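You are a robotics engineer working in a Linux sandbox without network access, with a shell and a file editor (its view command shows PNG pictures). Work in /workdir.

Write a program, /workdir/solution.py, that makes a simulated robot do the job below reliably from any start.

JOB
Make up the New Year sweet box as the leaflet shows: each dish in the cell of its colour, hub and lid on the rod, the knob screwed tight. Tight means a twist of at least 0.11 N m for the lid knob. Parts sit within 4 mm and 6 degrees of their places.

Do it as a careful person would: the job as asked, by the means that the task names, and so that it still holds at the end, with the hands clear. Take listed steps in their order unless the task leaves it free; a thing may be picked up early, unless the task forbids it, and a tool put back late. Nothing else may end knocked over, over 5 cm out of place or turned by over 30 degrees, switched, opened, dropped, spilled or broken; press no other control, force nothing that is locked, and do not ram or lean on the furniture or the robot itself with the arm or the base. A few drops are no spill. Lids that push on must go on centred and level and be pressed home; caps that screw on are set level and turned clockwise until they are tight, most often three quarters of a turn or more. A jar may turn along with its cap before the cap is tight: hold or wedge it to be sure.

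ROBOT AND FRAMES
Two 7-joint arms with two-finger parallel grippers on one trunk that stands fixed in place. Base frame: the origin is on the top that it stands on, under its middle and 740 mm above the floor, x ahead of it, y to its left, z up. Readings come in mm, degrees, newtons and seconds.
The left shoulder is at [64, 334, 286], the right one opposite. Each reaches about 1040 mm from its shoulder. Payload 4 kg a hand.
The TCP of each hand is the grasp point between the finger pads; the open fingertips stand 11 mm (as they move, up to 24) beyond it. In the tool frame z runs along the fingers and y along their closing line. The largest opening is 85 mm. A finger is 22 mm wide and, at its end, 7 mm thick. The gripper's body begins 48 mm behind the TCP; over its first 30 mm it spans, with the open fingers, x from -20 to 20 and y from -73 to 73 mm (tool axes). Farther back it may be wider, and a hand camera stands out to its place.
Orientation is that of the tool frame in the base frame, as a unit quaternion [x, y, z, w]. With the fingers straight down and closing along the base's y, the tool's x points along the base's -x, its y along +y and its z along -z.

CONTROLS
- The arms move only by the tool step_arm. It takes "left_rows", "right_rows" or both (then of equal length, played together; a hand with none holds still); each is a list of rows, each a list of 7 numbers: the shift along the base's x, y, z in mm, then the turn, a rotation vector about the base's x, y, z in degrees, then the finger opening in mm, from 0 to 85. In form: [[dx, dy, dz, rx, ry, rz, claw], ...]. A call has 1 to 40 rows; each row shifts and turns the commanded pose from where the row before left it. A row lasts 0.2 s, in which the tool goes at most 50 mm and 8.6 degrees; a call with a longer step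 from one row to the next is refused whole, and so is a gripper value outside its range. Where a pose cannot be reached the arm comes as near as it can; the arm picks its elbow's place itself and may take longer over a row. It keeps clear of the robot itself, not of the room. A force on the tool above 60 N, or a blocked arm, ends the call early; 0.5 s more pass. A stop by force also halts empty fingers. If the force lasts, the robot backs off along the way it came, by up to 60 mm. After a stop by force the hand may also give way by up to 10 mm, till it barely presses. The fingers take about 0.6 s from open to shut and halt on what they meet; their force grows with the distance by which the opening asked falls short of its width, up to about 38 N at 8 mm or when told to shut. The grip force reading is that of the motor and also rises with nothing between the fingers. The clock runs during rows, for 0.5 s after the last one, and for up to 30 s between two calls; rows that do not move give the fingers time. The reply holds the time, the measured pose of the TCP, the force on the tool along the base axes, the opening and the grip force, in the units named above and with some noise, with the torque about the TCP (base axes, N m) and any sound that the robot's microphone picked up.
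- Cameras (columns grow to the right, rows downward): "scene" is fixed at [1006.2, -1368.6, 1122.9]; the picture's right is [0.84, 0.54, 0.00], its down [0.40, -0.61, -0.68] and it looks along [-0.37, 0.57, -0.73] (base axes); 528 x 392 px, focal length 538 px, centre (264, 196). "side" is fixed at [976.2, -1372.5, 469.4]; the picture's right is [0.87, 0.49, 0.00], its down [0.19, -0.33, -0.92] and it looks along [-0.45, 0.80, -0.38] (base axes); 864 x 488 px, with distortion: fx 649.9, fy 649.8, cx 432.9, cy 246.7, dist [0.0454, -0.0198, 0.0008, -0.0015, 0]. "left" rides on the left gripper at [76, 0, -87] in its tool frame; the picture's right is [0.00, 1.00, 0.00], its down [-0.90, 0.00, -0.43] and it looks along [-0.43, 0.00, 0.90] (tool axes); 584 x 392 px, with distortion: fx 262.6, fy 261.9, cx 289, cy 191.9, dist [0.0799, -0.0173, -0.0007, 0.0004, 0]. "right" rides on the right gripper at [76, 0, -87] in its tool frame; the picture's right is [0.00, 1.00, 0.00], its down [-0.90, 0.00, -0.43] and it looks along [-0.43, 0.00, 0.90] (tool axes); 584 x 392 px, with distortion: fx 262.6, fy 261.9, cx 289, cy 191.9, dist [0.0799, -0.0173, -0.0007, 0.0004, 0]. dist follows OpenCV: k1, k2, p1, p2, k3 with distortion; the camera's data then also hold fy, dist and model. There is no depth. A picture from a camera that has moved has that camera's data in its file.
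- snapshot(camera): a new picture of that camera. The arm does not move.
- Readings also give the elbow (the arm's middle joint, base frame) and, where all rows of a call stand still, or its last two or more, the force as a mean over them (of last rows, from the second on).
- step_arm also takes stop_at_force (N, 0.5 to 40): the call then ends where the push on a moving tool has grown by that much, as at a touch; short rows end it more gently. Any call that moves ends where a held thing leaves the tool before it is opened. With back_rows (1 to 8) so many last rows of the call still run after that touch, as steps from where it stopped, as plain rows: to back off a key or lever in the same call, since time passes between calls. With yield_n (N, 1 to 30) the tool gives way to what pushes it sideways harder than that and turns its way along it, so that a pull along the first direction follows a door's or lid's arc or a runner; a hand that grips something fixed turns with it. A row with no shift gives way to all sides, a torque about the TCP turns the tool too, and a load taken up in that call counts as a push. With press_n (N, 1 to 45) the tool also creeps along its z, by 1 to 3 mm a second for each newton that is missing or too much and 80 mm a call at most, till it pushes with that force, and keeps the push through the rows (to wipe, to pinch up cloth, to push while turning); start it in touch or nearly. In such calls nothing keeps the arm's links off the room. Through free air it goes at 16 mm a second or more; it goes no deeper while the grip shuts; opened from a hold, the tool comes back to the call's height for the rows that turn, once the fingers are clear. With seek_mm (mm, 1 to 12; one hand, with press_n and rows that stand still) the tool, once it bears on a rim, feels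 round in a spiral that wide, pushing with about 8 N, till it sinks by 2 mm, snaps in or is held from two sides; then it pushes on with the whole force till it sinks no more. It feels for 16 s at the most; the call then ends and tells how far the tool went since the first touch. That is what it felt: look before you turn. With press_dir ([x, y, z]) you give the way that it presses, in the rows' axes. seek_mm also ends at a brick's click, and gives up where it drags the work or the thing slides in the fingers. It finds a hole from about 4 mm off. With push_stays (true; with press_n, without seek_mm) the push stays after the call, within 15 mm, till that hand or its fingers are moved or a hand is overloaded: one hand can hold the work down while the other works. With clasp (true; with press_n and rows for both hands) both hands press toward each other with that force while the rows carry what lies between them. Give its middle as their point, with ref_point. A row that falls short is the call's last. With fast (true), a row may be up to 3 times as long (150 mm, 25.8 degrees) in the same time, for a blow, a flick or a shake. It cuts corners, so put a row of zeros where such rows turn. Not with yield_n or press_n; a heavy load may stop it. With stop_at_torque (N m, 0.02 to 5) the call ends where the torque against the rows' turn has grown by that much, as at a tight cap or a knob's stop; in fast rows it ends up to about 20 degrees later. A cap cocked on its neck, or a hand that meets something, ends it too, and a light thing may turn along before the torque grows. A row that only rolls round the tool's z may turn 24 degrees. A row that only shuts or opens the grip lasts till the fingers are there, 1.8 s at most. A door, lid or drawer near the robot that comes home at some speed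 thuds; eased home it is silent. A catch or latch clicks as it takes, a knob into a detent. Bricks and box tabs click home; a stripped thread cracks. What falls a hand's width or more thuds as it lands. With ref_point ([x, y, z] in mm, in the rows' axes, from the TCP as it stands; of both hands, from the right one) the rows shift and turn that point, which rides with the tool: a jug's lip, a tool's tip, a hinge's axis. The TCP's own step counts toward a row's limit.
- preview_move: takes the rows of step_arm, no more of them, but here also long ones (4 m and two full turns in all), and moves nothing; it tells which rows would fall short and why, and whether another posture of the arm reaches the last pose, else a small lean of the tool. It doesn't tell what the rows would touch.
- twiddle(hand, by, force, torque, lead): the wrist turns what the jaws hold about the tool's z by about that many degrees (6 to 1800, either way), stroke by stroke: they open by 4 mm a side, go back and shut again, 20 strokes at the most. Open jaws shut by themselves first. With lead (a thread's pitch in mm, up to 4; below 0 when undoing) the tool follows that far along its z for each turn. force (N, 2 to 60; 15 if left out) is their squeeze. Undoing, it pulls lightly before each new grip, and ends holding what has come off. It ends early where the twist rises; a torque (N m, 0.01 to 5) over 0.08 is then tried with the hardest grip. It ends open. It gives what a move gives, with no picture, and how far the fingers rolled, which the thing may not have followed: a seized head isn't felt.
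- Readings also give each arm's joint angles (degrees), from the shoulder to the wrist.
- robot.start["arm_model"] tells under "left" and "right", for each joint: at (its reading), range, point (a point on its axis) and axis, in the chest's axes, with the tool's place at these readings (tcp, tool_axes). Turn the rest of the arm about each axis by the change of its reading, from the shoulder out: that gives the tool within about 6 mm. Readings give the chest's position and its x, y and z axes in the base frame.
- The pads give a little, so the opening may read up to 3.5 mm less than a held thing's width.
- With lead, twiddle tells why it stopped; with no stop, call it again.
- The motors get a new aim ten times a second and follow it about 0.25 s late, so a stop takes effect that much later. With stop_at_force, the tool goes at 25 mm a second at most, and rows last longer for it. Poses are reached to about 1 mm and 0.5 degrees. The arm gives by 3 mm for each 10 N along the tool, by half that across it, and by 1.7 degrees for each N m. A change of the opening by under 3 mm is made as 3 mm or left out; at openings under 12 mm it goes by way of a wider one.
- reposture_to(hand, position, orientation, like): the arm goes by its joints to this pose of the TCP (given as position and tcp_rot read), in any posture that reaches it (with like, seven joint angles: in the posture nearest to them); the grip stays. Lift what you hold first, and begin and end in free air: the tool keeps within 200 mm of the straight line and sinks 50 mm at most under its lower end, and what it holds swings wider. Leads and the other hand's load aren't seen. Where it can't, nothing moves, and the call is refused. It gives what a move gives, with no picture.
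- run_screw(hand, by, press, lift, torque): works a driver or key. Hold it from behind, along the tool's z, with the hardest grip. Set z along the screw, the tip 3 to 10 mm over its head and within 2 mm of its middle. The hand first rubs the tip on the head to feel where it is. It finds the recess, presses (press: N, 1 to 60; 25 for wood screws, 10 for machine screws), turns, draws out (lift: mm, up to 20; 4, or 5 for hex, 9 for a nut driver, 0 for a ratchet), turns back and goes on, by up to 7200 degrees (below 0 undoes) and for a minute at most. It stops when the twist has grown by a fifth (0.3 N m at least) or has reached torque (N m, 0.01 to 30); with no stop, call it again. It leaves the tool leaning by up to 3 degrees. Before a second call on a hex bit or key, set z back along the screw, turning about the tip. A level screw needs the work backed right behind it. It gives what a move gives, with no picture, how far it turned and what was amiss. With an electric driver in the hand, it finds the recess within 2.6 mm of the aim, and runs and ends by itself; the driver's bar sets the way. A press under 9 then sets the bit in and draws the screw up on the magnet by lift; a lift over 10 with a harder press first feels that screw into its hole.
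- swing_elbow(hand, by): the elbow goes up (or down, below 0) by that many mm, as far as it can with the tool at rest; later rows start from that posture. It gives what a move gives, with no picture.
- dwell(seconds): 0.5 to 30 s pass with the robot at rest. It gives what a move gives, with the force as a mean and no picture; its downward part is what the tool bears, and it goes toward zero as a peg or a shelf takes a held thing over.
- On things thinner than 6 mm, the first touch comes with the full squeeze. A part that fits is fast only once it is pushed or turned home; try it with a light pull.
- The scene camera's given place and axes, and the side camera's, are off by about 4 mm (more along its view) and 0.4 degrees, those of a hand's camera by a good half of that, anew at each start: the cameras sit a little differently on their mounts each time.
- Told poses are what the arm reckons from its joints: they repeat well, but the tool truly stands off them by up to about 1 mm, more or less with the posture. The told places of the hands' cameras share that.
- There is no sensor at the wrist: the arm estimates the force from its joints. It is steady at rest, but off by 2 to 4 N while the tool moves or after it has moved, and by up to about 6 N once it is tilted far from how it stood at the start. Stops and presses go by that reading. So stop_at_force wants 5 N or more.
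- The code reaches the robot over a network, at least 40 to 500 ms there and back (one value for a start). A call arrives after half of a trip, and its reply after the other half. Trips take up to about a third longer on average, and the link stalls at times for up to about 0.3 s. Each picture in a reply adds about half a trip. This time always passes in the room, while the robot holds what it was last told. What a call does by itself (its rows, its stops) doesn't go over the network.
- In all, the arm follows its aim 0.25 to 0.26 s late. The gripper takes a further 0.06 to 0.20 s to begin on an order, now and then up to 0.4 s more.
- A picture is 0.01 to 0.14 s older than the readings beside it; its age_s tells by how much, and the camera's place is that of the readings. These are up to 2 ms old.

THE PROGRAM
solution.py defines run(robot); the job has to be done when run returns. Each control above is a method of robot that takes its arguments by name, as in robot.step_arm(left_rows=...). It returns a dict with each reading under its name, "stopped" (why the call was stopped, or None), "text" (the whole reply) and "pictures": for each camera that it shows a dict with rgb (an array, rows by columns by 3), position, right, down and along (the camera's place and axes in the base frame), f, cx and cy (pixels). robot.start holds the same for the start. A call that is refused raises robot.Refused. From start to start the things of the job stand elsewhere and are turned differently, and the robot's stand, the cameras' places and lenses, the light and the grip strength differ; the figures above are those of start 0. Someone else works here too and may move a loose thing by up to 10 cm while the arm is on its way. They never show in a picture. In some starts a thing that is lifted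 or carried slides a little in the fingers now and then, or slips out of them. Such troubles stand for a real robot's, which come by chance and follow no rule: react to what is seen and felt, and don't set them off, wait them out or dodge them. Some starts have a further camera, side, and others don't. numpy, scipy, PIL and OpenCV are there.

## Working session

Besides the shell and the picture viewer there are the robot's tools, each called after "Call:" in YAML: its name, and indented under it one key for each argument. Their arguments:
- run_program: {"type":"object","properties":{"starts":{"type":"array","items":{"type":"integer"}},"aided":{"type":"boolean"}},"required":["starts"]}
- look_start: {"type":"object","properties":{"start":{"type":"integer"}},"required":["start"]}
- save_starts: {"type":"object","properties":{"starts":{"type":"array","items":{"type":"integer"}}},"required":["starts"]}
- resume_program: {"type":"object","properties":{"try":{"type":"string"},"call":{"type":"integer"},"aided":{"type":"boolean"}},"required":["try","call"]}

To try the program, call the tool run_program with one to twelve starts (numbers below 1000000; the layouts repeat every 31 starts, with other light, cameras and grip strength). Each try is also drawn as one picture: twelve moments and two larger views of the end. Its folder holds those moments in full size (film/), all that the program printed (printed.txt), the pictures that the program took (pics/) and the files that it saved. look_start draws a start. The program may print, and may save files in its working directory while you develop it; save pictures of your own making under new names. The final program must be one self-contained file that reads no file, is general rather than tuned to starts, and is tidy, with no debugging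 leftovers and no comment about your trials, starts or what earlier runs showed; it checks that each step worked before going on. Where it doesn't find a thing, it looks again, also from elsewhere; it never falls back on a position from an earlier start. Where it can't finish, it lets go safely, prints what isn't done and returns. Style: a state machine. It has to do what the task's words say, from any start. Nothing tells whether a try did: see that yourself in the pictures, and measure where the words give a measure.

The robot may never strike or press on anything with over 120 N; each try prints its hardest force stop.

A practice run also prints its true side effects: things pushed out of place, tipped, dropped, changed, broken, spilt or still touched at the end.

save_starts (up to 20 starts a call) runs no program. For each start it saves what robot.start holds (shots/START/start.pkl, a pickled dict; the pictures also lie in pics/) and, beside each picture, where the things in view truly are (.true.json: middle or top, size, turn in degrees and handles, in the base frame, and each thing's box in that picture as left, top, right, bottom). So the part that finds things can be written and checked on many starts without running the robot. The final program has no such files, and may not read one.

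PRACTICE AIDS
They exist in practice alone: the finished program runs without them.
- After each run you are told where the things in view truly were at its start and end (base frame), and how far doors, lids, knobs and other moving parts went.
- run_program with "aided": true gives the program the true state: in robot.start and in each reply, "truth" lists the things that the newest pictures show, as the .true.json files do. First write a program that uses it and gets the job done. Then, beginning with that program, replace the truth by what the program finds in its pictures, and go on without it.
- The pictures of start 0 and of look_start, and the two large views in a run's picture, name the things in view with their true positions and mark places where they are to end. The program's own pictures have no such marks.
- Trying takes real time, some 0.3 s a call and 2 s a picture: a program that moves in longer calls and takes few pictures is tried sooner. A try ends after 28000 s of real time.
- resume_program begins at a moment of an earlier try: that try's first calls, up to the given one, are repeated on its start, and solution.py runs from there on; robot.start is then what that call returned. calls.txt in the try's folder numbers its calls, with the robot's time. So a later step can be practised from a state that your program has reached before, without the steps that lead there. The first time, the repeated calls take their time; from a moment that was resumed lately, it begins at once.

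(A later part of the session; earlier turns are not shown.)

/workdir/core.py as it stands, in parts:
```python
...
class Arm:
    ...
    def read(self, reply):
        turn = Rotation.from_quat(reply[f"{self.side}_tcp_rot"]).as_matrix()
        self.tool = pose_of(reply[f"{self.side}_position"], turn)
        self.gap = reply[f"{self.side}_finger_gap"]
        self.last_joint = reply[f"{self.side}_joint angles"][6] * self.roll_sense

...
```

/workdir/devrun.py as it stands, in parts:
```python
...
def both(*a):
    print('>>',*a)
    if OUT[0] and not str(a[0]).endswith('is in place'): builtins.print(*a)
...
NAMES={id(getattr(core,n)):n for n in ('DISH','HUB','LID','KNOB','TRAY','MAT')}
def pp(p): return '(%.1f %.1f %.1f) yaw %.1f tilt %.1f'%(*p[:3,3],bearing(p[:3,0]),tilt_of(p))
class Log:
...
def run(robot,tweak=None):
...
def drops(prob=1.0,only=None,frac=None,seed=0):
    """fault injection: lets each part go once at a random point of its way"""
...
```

Call:
run_program:
  starts: [1,2,3,4,5,7]
  aided: true

```text
start 1: the program crashed; ended at 0 s after 1 calls; force stops 0; side effects: none; picture: runs/016_start1/film.png
truly, at the start (base frame, mm): red date dish middle [446.0, -497.0, 32.0], turned 43.0 degrees; melon seed dish middle [211.0, -422.0, 32.0], turned 83.0 degrees; green raisin dish middle [505.0, -261.0, 24.0], turned -122.0 degrees; kumquat dish middle [358.0, -653.0, 30.0], turned -149.0 degrees; peanut dish middle [308.0, -358.0, 32.0], turned 39.0 degrees; lotus seed dish middle [504.0, -405.0, 32.0], turned -143.0 degrees; dried plum dish middle [312.0, -550.0, 32.0], turned 124.0 degrees; haw candy dish middle [413.0, -192.0, 28.0], turned -118.0 degrees; centre hub middle [452.0, -722.0, 33.0], turned -162.0 degrees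; sweet box lid middle [776.0, -776.0, 28.0], turned -45.0 degrees; lid knob middle [596.0, -810.0, 19.0], turned 58.0 degrees; end board middle [366.0, 83.0, 30.0], turned -45.0 degrees; back board middle [392.0, 109.0, 30.0], turned -45.0 degrees; end board middle [341.0, 58.0, 30.0], turned -45.0 degrees; labelled board middle [315.0, 33.0, 30.0], turned -45.0 degrees; sweet box leaflet middle [671.0, -157.0, 145.0], turned -40.0 degrees
truly, at the end (base frame, mm): red date dish middle [446.0, -497.0, 32.0], turned 43.0 degrees; melon seed dish middle [211.0, -422.0, 32.0], turned 83.0 degrees; green raisin dish middle [505.0, -261.0, 24.0], turned -122.0 degrees; kumquat dish middle [358.0, -653.0, 30.0], turned -149.0 degrees; peanut dish middle [308.0, -358.0, 32.0], turned 39.0 degrees; lotus seed dish middle [504.0, -405.0, 32.0], turned -143.0 degrees; dried plum dish middle [312.0, -550.0, 32.0], turned 124.0 degrees; haw candy dish middle [413.0, -192.0, 28.0], turned -118.0 degrees; centre hub middle [452.0, -722.0, 33.0], turned -162.0 degrees; sweet box lid middle [776.0, -776.0, 28.0], turned -45.0 degrees; lid knob middle [596.0, -810.0, 19.0], turned 58.0 degrees; end board middle [366.0, 83.0, 30.0], turned -45.0 degrees; back board middle [392.0, 109.0, 30.0], turned -45.0 degrees; end board middle [341.0, 58.0, 30.0], turned -45.0 degrees; labelled board middle [315.0, 33.0, 30.0], turned -45.0 degrees; sweet box leaflet middle [671.0, -157.0, 145.0], turned -40.0 degrees
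END calls 1 pics 1 sim 0 real 1 setbacks 0 tight False
Traceback (most recent call last):
  File "solution.py", line 4, in run
    def run(robot): devrun.run(robot,devrun.drops(prob=0.6))
                    ~~~~~~~~~~^^^^^^^^^^^^^^^^^^^^^^^^^^^^^^
  File "/workdir/devrun.py", line 106, in run
    try: job.run()
         ~~~~~~~^^
  File "/workdir/core.py", line 1023, in run
    state = getattr(self, state.name.lower())()
  File "/workdir/devrun.py", line 70, in w
    print('== %s %s (call %d, %.0fs, real %.0f)'%(n,job.part.name if job.part else '',L.n,L.t,time.time()-T0)); return f()
                                                                                                                       ~^^
  File "/workdir/core.py", line 1090, in find_tray
    matches = [match for match in (self.spot_tray(picture, wheel) for wheel in wheels) if match]
                                  ^^^^^^^^^^^^^^^^^^^^^^^^^^^^^^^^^^^^^^^^^^^^^^^^^^^^
  File "/workdir/core.py", line 1090, in <genexpr>
    matches = [match for match in (self.spot_tray(picture, wheel) for wheel in wheels) if match]
                                   ~~~~~~~~~~~~~~^^^^^^^^^^^^^^^^
  File "/workdir/core.py", line 1084, in spot_tray
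    match = fit([picture], self.room.box(), guesses, leeway((8, 8, 3), (0.3, 0.3, 4))) if guesses else None
            ~~~^^^^^^^^^^^^^^^^^^^^^^^^^^^^^^^^^^^^^^^^^^^^^^^^^^^^^^^^^^^^^^^^^^^^^^^
  File "/workdir/devrun.py", line 49, in fit
    FITS.append(dict(who=who,caller=sys._getframe(2).f_code.co_name,pics=[p.n for p in pictures],shape=NAMES[id(shape)],guesses=list(guesses),freedom=freedom,
                                                                                                       ~~~~~^^^^^^^^^^^
KeyError: 139767585465280

start 2: the program crashed; ended at 0 s after 1 calls; force stops 0; side effects: none; picture: runs/016_start2/film.png
truly, at the start (base frame, mm): red date dish middle [446.0, -497.0, 32.0], turned 43.0 degrees; melon seed dish middle [172.0, -379.0, 28.0], turned -4.0 degrees; green raisin dish middle [499.0, -290.0, 29.0], turned 133.0 degrees; kumquat dish middle [322.0, -630.0, 29.0], turned 88.0 degrees; peanut dish middle [308.0, -358.0, 32.0], turned 39.0 degrees; lotus seed dish middle [520.0, -391.0, 32.0], turned 44.0 degrees; dried plum dish middle [306.0, -498.0, 32.0], turned 38.0 degrees; haw candy dish middle [351.0, -254.0, 32.0], turned 141.0 degrees; centre hub middle [378.0, -427.0, 33.0], turned -45.0 degrees; sweet box lid middle [776.0, -776.0, 28.0], turned -45.0 degrees; lid knob middle [491.0, -744.0, 19.0], turned -158.0 degrees; round sweet box middle [577.0, -605.0, 50.0], turned -45.0 degrees; sweet box board middle [552.0, -602.0, 4.0], turned -45.0 degrees; end board middle [366.0, 83.0, 30.0], turned -45.0 degrees; back board middle [392.0, 109.0, 30.0], turned -45.0 degrees; end board middle [341.0, 58.0, 30.0], turned -45.0 degrees
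truly, at the end (base frame, mm): red date dish middle [446.0, -497.0, 32.0], turned 43.0 degrees; melon seed dish middle [172.0, -379.0, 28.0], turned -4.0 degrees; green raisin dish middle [499.0, -290.0, 29.0], turned 133.0 degrees; kumquat dish middle [322.0, -630.0, 29.0], turned 88.0 degrees; peanut dish middle [308.0, -358.0, 32.0], turned 39.0 degrees; lotus seed dish middle [520.0, -391.0, 32.0], turned 44.0 degrees; dried plum dish middle [306.0, -498.0, 32.0], turned 38.0 degrees; haw candy dish middle [351.0, -254.0, 32.0], turned 141.0 degrees; centre hub middle [378.0, -427.0, 33.0], turned -45.0 degrees; sweet box lid middle [776.0, -776.0, 28.0], turned -45.0 degrees; lid knob middle [491.0, -744.0, 19.0], turned -158.0 degrees; round sweet box middle [577.0, -605.0, 50.0], turned -45.0 degrees; sweet box board middle [552.0, -602.0, 4.0], turned -45.0 degrees; end board middle [366.0, 83.0, 30.0], turned -45.0 degrees; back board middle [392.0, 109.0, 30.0], turned -45.0 degrees; end board middle [341.0, 58.0, 30.0], turned -45.0 degrees
END calls 1 pics 1 sim 0 real 1 setbacks 0 tight False
Traceback (most recent call last):
  File "solution.py", line 4, in run
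    def run(robot): devrun.run(robot,devrun.drops(prob=0.6))
                    ~~~~~~~~~~^^^^^^^^^^^^^^^^^^^^^^^^^^^^^^
  File "/workdir/devrun.py", line 106, in run
    try: job.run()
         ~~~~~~~^^
  File "/workdir/core.py", line 1023, in run
    state = getattr(self, state.name.lower())()
  File "/workdir/devrun.py", line 70, in w
    print('== %s %s (call %d, %.0fs, real %.0f)'%(n,job.part.name if job.part else '',L.n,L.t,time.time()-T0)); return f()
                                                                                                                       ~^^
  File "/workdir/core.py", line 1090, in find_tray
    matches = [match for match in (self.spot_tray(picture, wheel) for wheel in wheels) if match]
                                  ^^^^^^^^^^^^^^^^^^^^^^^^^^^^^^^^^^^^^^^^^^^^^^^^^^^^
  File "/workdir/core.py", line 1090, in <genexpr>
    matches = [match for match in (self.spot_tray(picture, wheel) for wheel in wheels) if match]
                                   ~~~~~~~~~~~~~~^^^^^^^^^^^^^^^^
  File "/workdir/core.py", line 1084, in spot_tray
    match = fit([picture], self.room.box(), guesses, leeway((8, 8, 3), (0.3, 0.3, 4))) if guesses else None
            ~~~^^^^^^^^^^^^^^^^^^^^^^^^^^^^^^^^^^^^^^^^^^^^^^^^^^^^^^^^^^^^^^^^^^^^^^^
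  File "/workdir/devrun.py", line 49, in fit
    FITS.append(dict(who=who,caller=sys._getframe(2).f_code.co_name,pics=[p.n for p in pictures],shape=NAMES[id(shape)],guesses=list(guesses),freedom=freedom,
                                                                                                       ~~~~~^^^^^^^^^^^
KeyError: 140633735897376

start 3: the program crashed; ended at 0 s after 1 calls; force stops 0; side effects: none; picture: runs/016_start3/film.png
truly, at the start (base frame, mm): red date dish middle [446.0, -497.0, 32.0], turned 43.0 degrees; melon seed dish middle [171.0, -431.0, 32.0], turned 169.0 degrees; green raisin dish middle [462.0, -341.0, 32.0], turned 135.0 degrees; kumquat dish middle [393.0, -685.0, 31.0], turned -66.0 degrees; peanut dish middle [308.0, -358.0, 32.0], turned 39.0 degrees; lotus seed dish middle [650.0, -373.0, 24.0], turned -13.0 degrees; dried plum dish middle [306.0, -498.0, 32.0], turned 38.0 degrees; haw candy dish middle [378.0, -288.0, 32.0], turned 42.0 degrees; centre hub middle [378.0, -427.0, 33.0], turned -45.0 degrees; sweet box lid middle [776.0, -776.0, 28.0], turned -45.0 degrees; lid knob middle [511.0, -820.0, 11.0], turned 63.0 degrees; sweet box leaflet middle [703.0, -112.0, 145.0], turned -42.0 degrees; labelled board middle [315.0, 33.0, 30.0], turned -45.0 degrees; end board middle [341.0, 58.0, 30.0], turned -45.0 degrees; end board middle [366.0, 83.0, 30.0], turned -45.0 degrees; back board middle [392.0, 109.0, 30.0], turned -45.0 degrees
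truly, at the end (base frame, mm): red date dish middle [446.0, -497.0, 32.0], turned 43.0 degrees; melon seed dish middle [171.0, -431.0, 32.0], turned 169.0 degrees; green raisin dish middle [462.0, -341.0, 32.0], turned 135.0 degrees; kumquat dish middle [393.0, -685.0, 31.0], turned -66.0 degrees; peanut dish middle [308.0, -358.0, 32.0], turned 39.0 degrees; lotus seed dish middle [650.0, -373.0, 24.0], turned -13.0 degrees; dried plum dish middle [306.0, -498.0, 32.0], turned 38.0 degrees; haw candy dish middle [378.0, -288.0, 32.0], turned 42.0 degrees; centre hub middle [378.0, -427.0, 33.0], turned -45.0 degrees; sweet box lid middle [776.0, -776.0, 28.0], turned -45.0 degrees; lid knob middle [511.0, -820.0, 11.0], turned 63.0 degrees; sweet box leaflet middle [703.0, -112.0, 145.0], turned -42.0 degrees; labelled board middle [315.0, 33.0, 30.0], turned -45.0 degrees; end board middle [341.0, 58.0, 30.0], turned -45.0 degrees; end board middle [366.0, 83.0, 30.0], turned -45.0 degrees; back board middle [392.0, 109.0, 30.0], turned -45.0 degrees
END calls 1 pics 1 sim 0 real 1 setbacks 0 tight False
Traceback (most recent call last):
  File "solution.py", line 4, in run
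    def run(robot): devrun.run(robot,devrun.drops(prob=0.6))
                    ~~~~~~~~~~^^^^^^^^^^^^^^^^^^^^^^^^^^^^^^
  File "/workdir/devrun.py", line 106, in run
    try: job.run()
         ~~~~~~~^^
  File "/workdir/core.py", line 1023, in run
    state = getattr(self, state.name.lower())()
  File "/workdir/devrun.py", line 70, in w
    print('== %s %s (call %d, %.0fs, real %.0f)'%(n,job.part.name if job.part else '',L.n,L.t,time.time()-T0)); return f()
                                                                                                                       ~^^
  File "/workdir/core.py", line 1090, in find_tray
    matches = [match for match in (self.spot_tray(picture, wheel) for wheel in wheels) if match]
                                  ^^^^^^^^^^^^^^^^^^^^^^^^^^^^^^^^^^^^^^^^^^^^^^^^^^^^
  File "/workdir/core.py", line 1090, in <genexpr>
    matches = [match for match in (self.spot_tray(picture, wheel) for wheel in wheels) if match]
                                   ~~~~~~~~~~~~~~^^^^^^^^^^^^^^^^
  File "/workdir/core.py", line 1084, in spot_tray
    match = fit([picture], self.room.box(), guesses, leeway((8, 8, 3), (0.3, 0.3, 4))) if guesses else None
            ~~~^^^^^^^^^^^^^^^^^^^^^^^^^^^^^^^^^^^^^^^^^^^^^^^^^^^^^^^^^^^^^^^^^^^^^^^
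  File "/workdir/devrun.py", line 49, in fit
    FITS.append(dict(who=who,caller=sys._getframe(2).f_code.co_name,pics=[p.n for p in pictures],shape=NAMES[id(shape)],guesses=list(guesses),freedom=freedom,
                                                                                                       ~~~~~^^^^^^^^^^^
KeyError: 140541276676384

start 4: the program crashed; ended at 0 s after 1 calls; force stops 0; side effects: none; picture: runs/016_start4/film.png
truly, at the start (base frame, mm): red date dish middle [446.0, -497.0, 32.0], turned 43.0 degrees; melon seed dish middle [207.0, -441.0, 32.0], turned -175.0 degrees; green raisin dish middle [448.0, -357.0, 32.0], turned 48.0 degrees; kumquat dish middle [554.0, -809.0, 32.0], turned 138.0 degrees; peanut dish middle [308.0, -358.0, 32.0], turned 39.0 degrees; lotus seed dish middle [517.0, -426.0, 32.0], turned 35.0 degrees; dried plum dish middle [306.0, -498.0, 32.0], turned 38.0 degrees; haw candy dish middle [392.0, -209.0, 32.0], turned 128.0 degrees; centre hub middle [378.0, -427.0, 33.0], turned -45.0 degrees; sweet box lid middle [838.0, -705.0, 28.0], turned -138.0 degrees; lid knob middle [492.0, -725.0, 19.0], turned 99.0 degrees; sweet box leaflet middle [730.0, -108.0, 145.0], turned -41.0 degrees; back board middle [392.0, 109.0, 30.0], turned -45.0 degrees; end board middle [366.0, 83.0, 30.0], turned -45.0 degrees; end board middle [341.0, 58.0, 30.0], turned -45.0 degrees; labelled board middle [315.0, 33.0, 30.0], turned -45.0 degrees
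truly, at the end (base frame, mm): red date dish middle [446.0, -497.0, 32.0], turned 43.0 degrees; melon seed dish middle [207.0, -441.0, 32.0], turned -175.0 degrees; green raisin dish middle [448.0, -357.0, 32.0], turned 48.0 degrees; kumquat dish middle [554.0, -809.0, 32.0], turned 138.0 degrees; peanut dish middle [308.0, -358.0, 32.0], turned 39.0 degrees; lotus seed dish middle [517.0, -426.0, 32.0], turned 35.0 degrees; dried plum dish middle [306.0, -498.0, 32.0], turned 38.0 degrees; haw candy dish middle [392.0, -209.0, 32.0], turned 128.0 degrees; centre hub middle [378.0, -427.0, 33.0], turned -45.0 degrees; sweet box lid middle [838.0, -705.0, 28.0], turned -138.0 degrees; lid knob middle [492.0, -725.0, 19.0], turned 99.0 degrees; sweet box leaflet middle [730.0, -108.0, 145.0], turned -41.0 degrees; back board middle [392.0, 109.0, 30.0], turned -45.0 degrees; end board middle [366.0, 83.0, 30.0], turned -45.0 degrees; end board middle [341.0, 58.0, 30.0], turned -45.0 degrees; labelled board middle [315.0, 33.0, 30.0], turned -45.0 degrees
END calls 1 pics 1 sim 0 real 1 setbacks 0 tight False
Traceback (most recent call last):
  File "solution.py", line 4, in run
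    def run(robot): devrun.run(robot,devrun.drops(prob=0.6))
                    ~~~~~~~~~~^^^^^^^^^^^^^^^^^^^^^^^^^^^^^^
  File "/workdir/devrun.py", line 106, in run
    try: job.run()
         ~~~~~~~^^
  File "/workdir/core.py", line 1023, in run
    state = getattr(self, state.name.lower())()
  File "/workdir/devrun.py", line 70, in w
    print('== %s %s (call %d, %.0fs, real %.0f)'%(n,job.part.name if job.part else '',L.n,L.t,time.time()-T0)); return f()
                                                                                                                       ~^^
  File "/workdir/core.py", line 1090, in find_tray
    matches = [match for match in (self.spot_tray(picture, wheel) for wheel in wheels) if match]
                                  ^^^^^^^^^^^^^^^^^^^^^^^^^^^^^^^^^^^^^^^^^^^^^^^^^^^^
  File "/workdir/core.py", line 1090, in <genexpr>
    matches = [match for match in (self.spot_tray(picture, wheel) for wheel in wheels) if match]
                                   ~~~~~~~~~~~~~~^^^^^^^^^^^^^^^^
  File "/workdir/core.py", line 1084, in spot_tray
    match = fit([picture], self.room.box(), guesses, leeway((8, 8, 3), (0.3, 0.3, 4))) if guesses else None
            ~~~^^^^^^^^^^^^^^^^^^^^^^^^^^^^^^^^^^^^^^^^^^^^^^^^^^^^^^^^^^^^^^^^^^^^^^^
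  File "/workdir/devrun.py", line 49, in fit
    FITS.append(dict(who=who,caller=sys._getframe(2).f_code.co_name,pics=[p.n for p in pictures],shape=NAMES[id(shape)],guesses=list(guesses),freedom=freedom,
                                                                                                       ~~~~~^^^^^^^^^^^
KeyError: 140381603668256

start 5: the program crashed; ended at 0 s after 1 calls; force stops 0; side effects: none; picture: runs/016_start5/film.png
truly, at the start (base frame, mm): red date dish middle [454.0, -82.0, 31.0], turned 60.0 degrees; melon seed dish middle [458.0, -382.0, 30.0], turned 2.0 degrees; green raisin dish middle [201.0, -220.0, 32.0], turned 95.0 degrees; kumquat dish middle [386.0, -183.0, 32.0], turned -172.0 degrees; peanut dish middle [286.0, -379.0, 32.0], turned 174.0 degrees; lotus seed dish middle [95.0, -195.0, 28.0], turned 178.0 degrees; dried plum dish middle [386.0, -281.0, 32.0], turned 173.0 degrees; haw candy dish middle [183.0, -388.0, 32.0], turned -111.0 degrees; centre hub middle [285.0, -281.0, 33.0], turned 90.0 degrees; sweet box lid middle [250.0, 248.0, 28.0], turned 90.0 degrees; lid knob middle [422.0, 254.0, 19.0], turned -167.0 degrees; round sweet box middle [270.0, -14.0, 50.0], turned 90.0 degrees; sweet box board middle [285.0, -34.0, 4.0], turned 90.0 degrees
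truly, at the end (base frame, mm): red date dish middle [454.0, -82.0, 31.0], turned 60.0 degrees; melon seed dish middle [458.0, -382.0, 30.0], turned 2.0 degrees; green raisin dish middle [201.0, -220.0, 32.0], turned 95.0 degrees; kumquat dish middle [386.0, -183.0, 32.0], turned -172.0 degrees; peanut dish middle [286.0, -379.0, 32.0], turned 174.0 degrees; lotus seed dish middle [95.0, -195.0, 28.0], turned 178.0 degrees; dried plum dish middle [386.0, -281.0, 32.0], turned 173.0 degrees; haw candy dish middle [183.0, -388.0, 32.0], turned -111.0 degrees; centre hub middle [285.0, -281.0, 33.0], turned 90.0 degrees; sweet box lid middle [250.0, 248.0, 28.0], turned 90.0 degrees; lid knob middle [422.0, 254.0, 19.0], turned -167.0 degrees; round sweet box middle [270.0, -14.0, 50.0], turned 90.0 degrees; sweet box board middle [285.0, -34.0, 4.0], turned 90.0 degrees
END calls 1 pics 1 sim 0 real 1 setbacks 0 tight False
Traceback (most recent call last):
  File "solution.py", line 4, in run
    def run(robot): devrun.run(robot,devrun.drops(prob=0.6))
                    ~~~~~~~~~~^^^^^^^^^^^^^^^^^^^^^^^^^^^^^^
  File "/workdir/devrun.py", line 106, in run
    try: job.run()
         ~~~~~~~^^
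  File "/workdir/core.py", line 1023, in run
    state = getattr(self, state.name.lower())()
  File "/workdir/devrun.py", line 70, in w
    print('== %s %s (call %d, %.0fs, real %.0f)'%(n,job.part.name if job.part else '',L.n,L.t,time.time()-T0)); return f()
                                                                                                                       ~^^
  File "/workdir/core.py", line 1090, in find_tray
    matches = [match for match in (self.spot_tray(picture, wheel) for wheel in wheels) if match]
                                  ^^^^^^^^^^^^^^^^^^^^^^^^^^^^^^^^^^^^^^^^^^^^^^^^^^^^
  File "/workdir/core.py", line 1090, in <genexpr>
    matches = [match for match in (self.spot_tray(picture, wheel) for wheel in wheels) if match]
                                   ~~~~~~~~~~~~~~^^^^^^^^^^^^^^^^
  File "/workdir/core.py", line 1084, in spot_tray
    match = fit([picture], self.room.box(), guesses, leeway((8, 8, 3), (0.3, 0.3, 4))) if guesses else None
            ~~~^^^^^^^^^^^^^^^^^^^^^^^^^^^^^^^^^^^^^^^^^^^^^^^^^^^^^^^^^^^^^^^^^^^^^^^
  File "/workdir/devrun.py", line 49, in fit
    FITS.append(dict(who=who,caller=sys._getframe(2).f_code.co_name,pics=[p.n for p in pictures],shape=NAMES[id(shape)],guesses=list(guesses),freedom=freedom,
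                                                                                                       ~~~~~^^^^^^^^^^^
KeyError: 139918340743456

start 7: the program crashed; ended at 0 s after 1 calls; force stops 0; side effects: none; picture: runs/016_start7/film.png
truly, at the start (base frame, mm): red date dish middle [446.0, -497.0, 32.0], turned 43.0 degrees; melon seed dish middle [167.0, -398.0, 29.0], turned -83.0 degrees; green raisin dish middle [448.0, -357.0, 32.0], turned 48.0 degrees; kumquat dish middle [443.0, -697.0, 32.0], turned 50.0 degrees; peanut dish middle [308.0, -358.0, 32.0], turned 39.0 degrees; lotus seed dish middle [558.0, -335.0, 28.0], turned -157.0 degrees; dried plum dish middle [321.0, -625.0, 29.0], turned 38.0 degrees; haw candy dish middle [422.0, -244.0, 32.0], turned -139.0 degrees; centre hub middle [378.0, -427.0, 33.0], turned -45.0 degrees; sweet box lid middle [791.0, -752.0, 28.0], turned 46.0 degrees; lid knob middle [492.0, -767.0, 19.0], turned 109.0 degrees; end board middle [366.0, 83.0, 30.0], turned -45.0 degrees; back board middle [392.0, 109.0, 30.0], turned -45.0 degrees; end board middle [341.0, 58.0, 30.0], turned -45.0 degrees; labelled board middle [315.0, 33.0, 30.0], turned -45.0 degrees; sweet box leaflet middle [680.0, -155.0, 145.0], turned -49.0 degrees
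truly, at the end (base frame, mm): red date dish middle [446.0, -497.0, 32.0], turned 43.0 degrees; melon seed dish middle [167.0, -398.0, 29.0], turned -83.0 degrees; green raisin dish middle [448.0, -357.0, 32.0], turned 48.0 degrees; kumquat dish middle [443.0, -697.0, 32.0], turned 50.0 degrees; peanut dish middle [308.0, -358.0, 32.0], turned 39.0 degrees; lotus seed dish middle [558.0, -335.0, 28.0], turned -157.0 degrees; dried plum dish middle [321.0, -625.0, 29.0], turned 38.0 degrees; haw candy dish middle [422.0, -244.0, 32.0], turned -139.0 degrees; centre hub middle [378.0, -427.0, 33.0], turned -45.0 degrees; sweet box lid middle [791.0, -752.0, 28.0], turned 46.0 degrees; lid knob middle [492.0, -767.0, 19.0], turned 109.0 degrees; end board middle [366.0, 83.0, 30.0], turned -45.0 degrees; back board middle [392.0, 109.0, 30.0], turned -45.0 degrees; end board middle [341.0, 58.0, 30.0], turned -45.0 degrees; labelled board middle [315.0, 33.0, 30.0], turned -45.0 degrees; sweet box leaflet middle [680.0, -155.0, 145.0], turned -49.0 degrees
END calls 1 pics 1 sim 0 real 1 setbacks 0 tight False
Traceback (most recent call last):
  File "solution.py", line 4, in run
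    def run(robot): devrun.run(robot,devrun.drops(prob=0.6))
                    ~~~~~~~~~~^^^^^^^^^^^^^^^^^^^^^^^^^^^^^^
  File "/workdir/devrun.py", line 106, in run
    try: job.run()
         ~~~~~~~^^
  File "/workdir/core.py", line 1023, in run
    state = getattr(self, state.name.lower())()
  File "/workdir/devrun.py", line 70, in w
    print('== %s %s (call %d, %.0fs, real %.0f)'%(n,job.part.name if job.part else '',L.n,L.t,time.time()-T0)); return f()
                                                                                                                       ~^^
  File "/workdir/core.py", line 1090, in find_tray
    matches = [match for match in (self.spot_tray(picture, wheel) for wheel in wheels) if match]
                                  ^^^^^^^^^^^^^^^^^^^^^^^^^^^^^^^^^^^^^^^^^^^^^^^^^^^^
  File "/workdir/core.py", line 1090, in <genexpr>
    matches = [match for match in (self.spot_tray(picture, wheel) for wheel in wheels) if match]
                                   ~~~~~~~~~~~~~~^^^^^^^^^^^^^^^^
  File "/workdir/core.py", line 1084, in spot_tray
    match = fit([picture], self.room.box(), guesses, leeway((8, 8, 3), (0.3, 0.3, 4))) if guesses else None
            ~~~^^^^^^^^^^^^^^^^^^^^^^^^^^^^^^^^^^^^^^^^^^^^^^^^^^^^^^^^^^^^^^^^^^^^^^^
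  File "/workdir/devrun.py", line 49, in fit
    FITS.append(dict(who=who,caller=sys._getframe(2).f_code.co_name,pics=[p.n for p in pictures],shape=NAMES[id(shape)],guesses=list(guesses),freedom=freedom,
                                                                                                       ~~~~~^^^^^^^^^^^
KeyError: 140180558078240
```

```bash
cd /workdir; rm -rf runs/016_*; python3 - <<'E'
s=open('devrun.py').read()
s=s.replace("def pp(p):","def nm(shape): return NAMES.get(id(shape),'TRAY')\ndef pp(p):")
import re
s=re.sub(r"NAMES\[id\(([a-z.]+)\)\]",r"nm(\1)",s)
s=s.replace("    try: job.run()\n    finally:","    try: job.run()\n    except Exception:\n        import traceback; both('CRASH',traceback.format_exc()[-500:])\n    finally:")
s=s.replace("others=[(nm(a),b) for a,b in others],","others=[(nm(a),b) for a,b in others],members=[(nm(a),b) for a,b in getattr(shape,'members',())],")
open('devrun.py','w').write(s)
E
grep -c "NAMES\[" devrun.py; python3 - <<'E'
import pickle,os,sys
sys.path.insert(0,'/workdir'); os.chdir('/tmp')
import devrun,numpy as np
start,log=pickle.load(open('/workdir/runs/013_start2/log.pkl','rb'))
class F:
    fake=True
    class Refused(Exception): pass
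    def __init__(s): s.start=start; s.i=0; s.first=True
    def __getattr__(s,name):
        def call(**kw):
            if s.first: s.first=False; return dict(start,pictures={kw['camera']:start['pictures'][kw['camera']]})
            n,k,r=log[s.i]; s.i+=1
            assert n==name,(s.i,n,name); return r
        return call
devrun.run(F(),devrun.drops(prob=0))
E
tail -3 /tmp/verbose.txt | cut -c1-200
```

```text
0
CRASH rkdir/core.py", line 682, in follow
    self.wait(3)
    ~~~~~~~~~^^^
  File "/workdir/core.py", line 677, in wait
    return self.play([self.aim] * rows, **options)
           ~~~~~~~~~^^^^^^^^^^^^^^^^^^^^^^^^^^^^^^
  File "/workdir/core.py", line 664, in play
    reply = self.robot.step_arm(**{f"{self.side}_rows": rows}, **options)
  File "/workdir/devrun.py", line 25, in call
    try: r=f(**kw)
           ~^^^^^^
  File "<stdin>", line 13, in call
AssertionError: (38, 'snapshot', 'step_arm')

END calls 38 pics 12 sim 67 real 9 setbacks 0 tight False
AssertionError: (38, 'snapshot', 'step_arm')

>> END calls 38 pics 12 sim 67 real 9 setbacks 0 tight False
```

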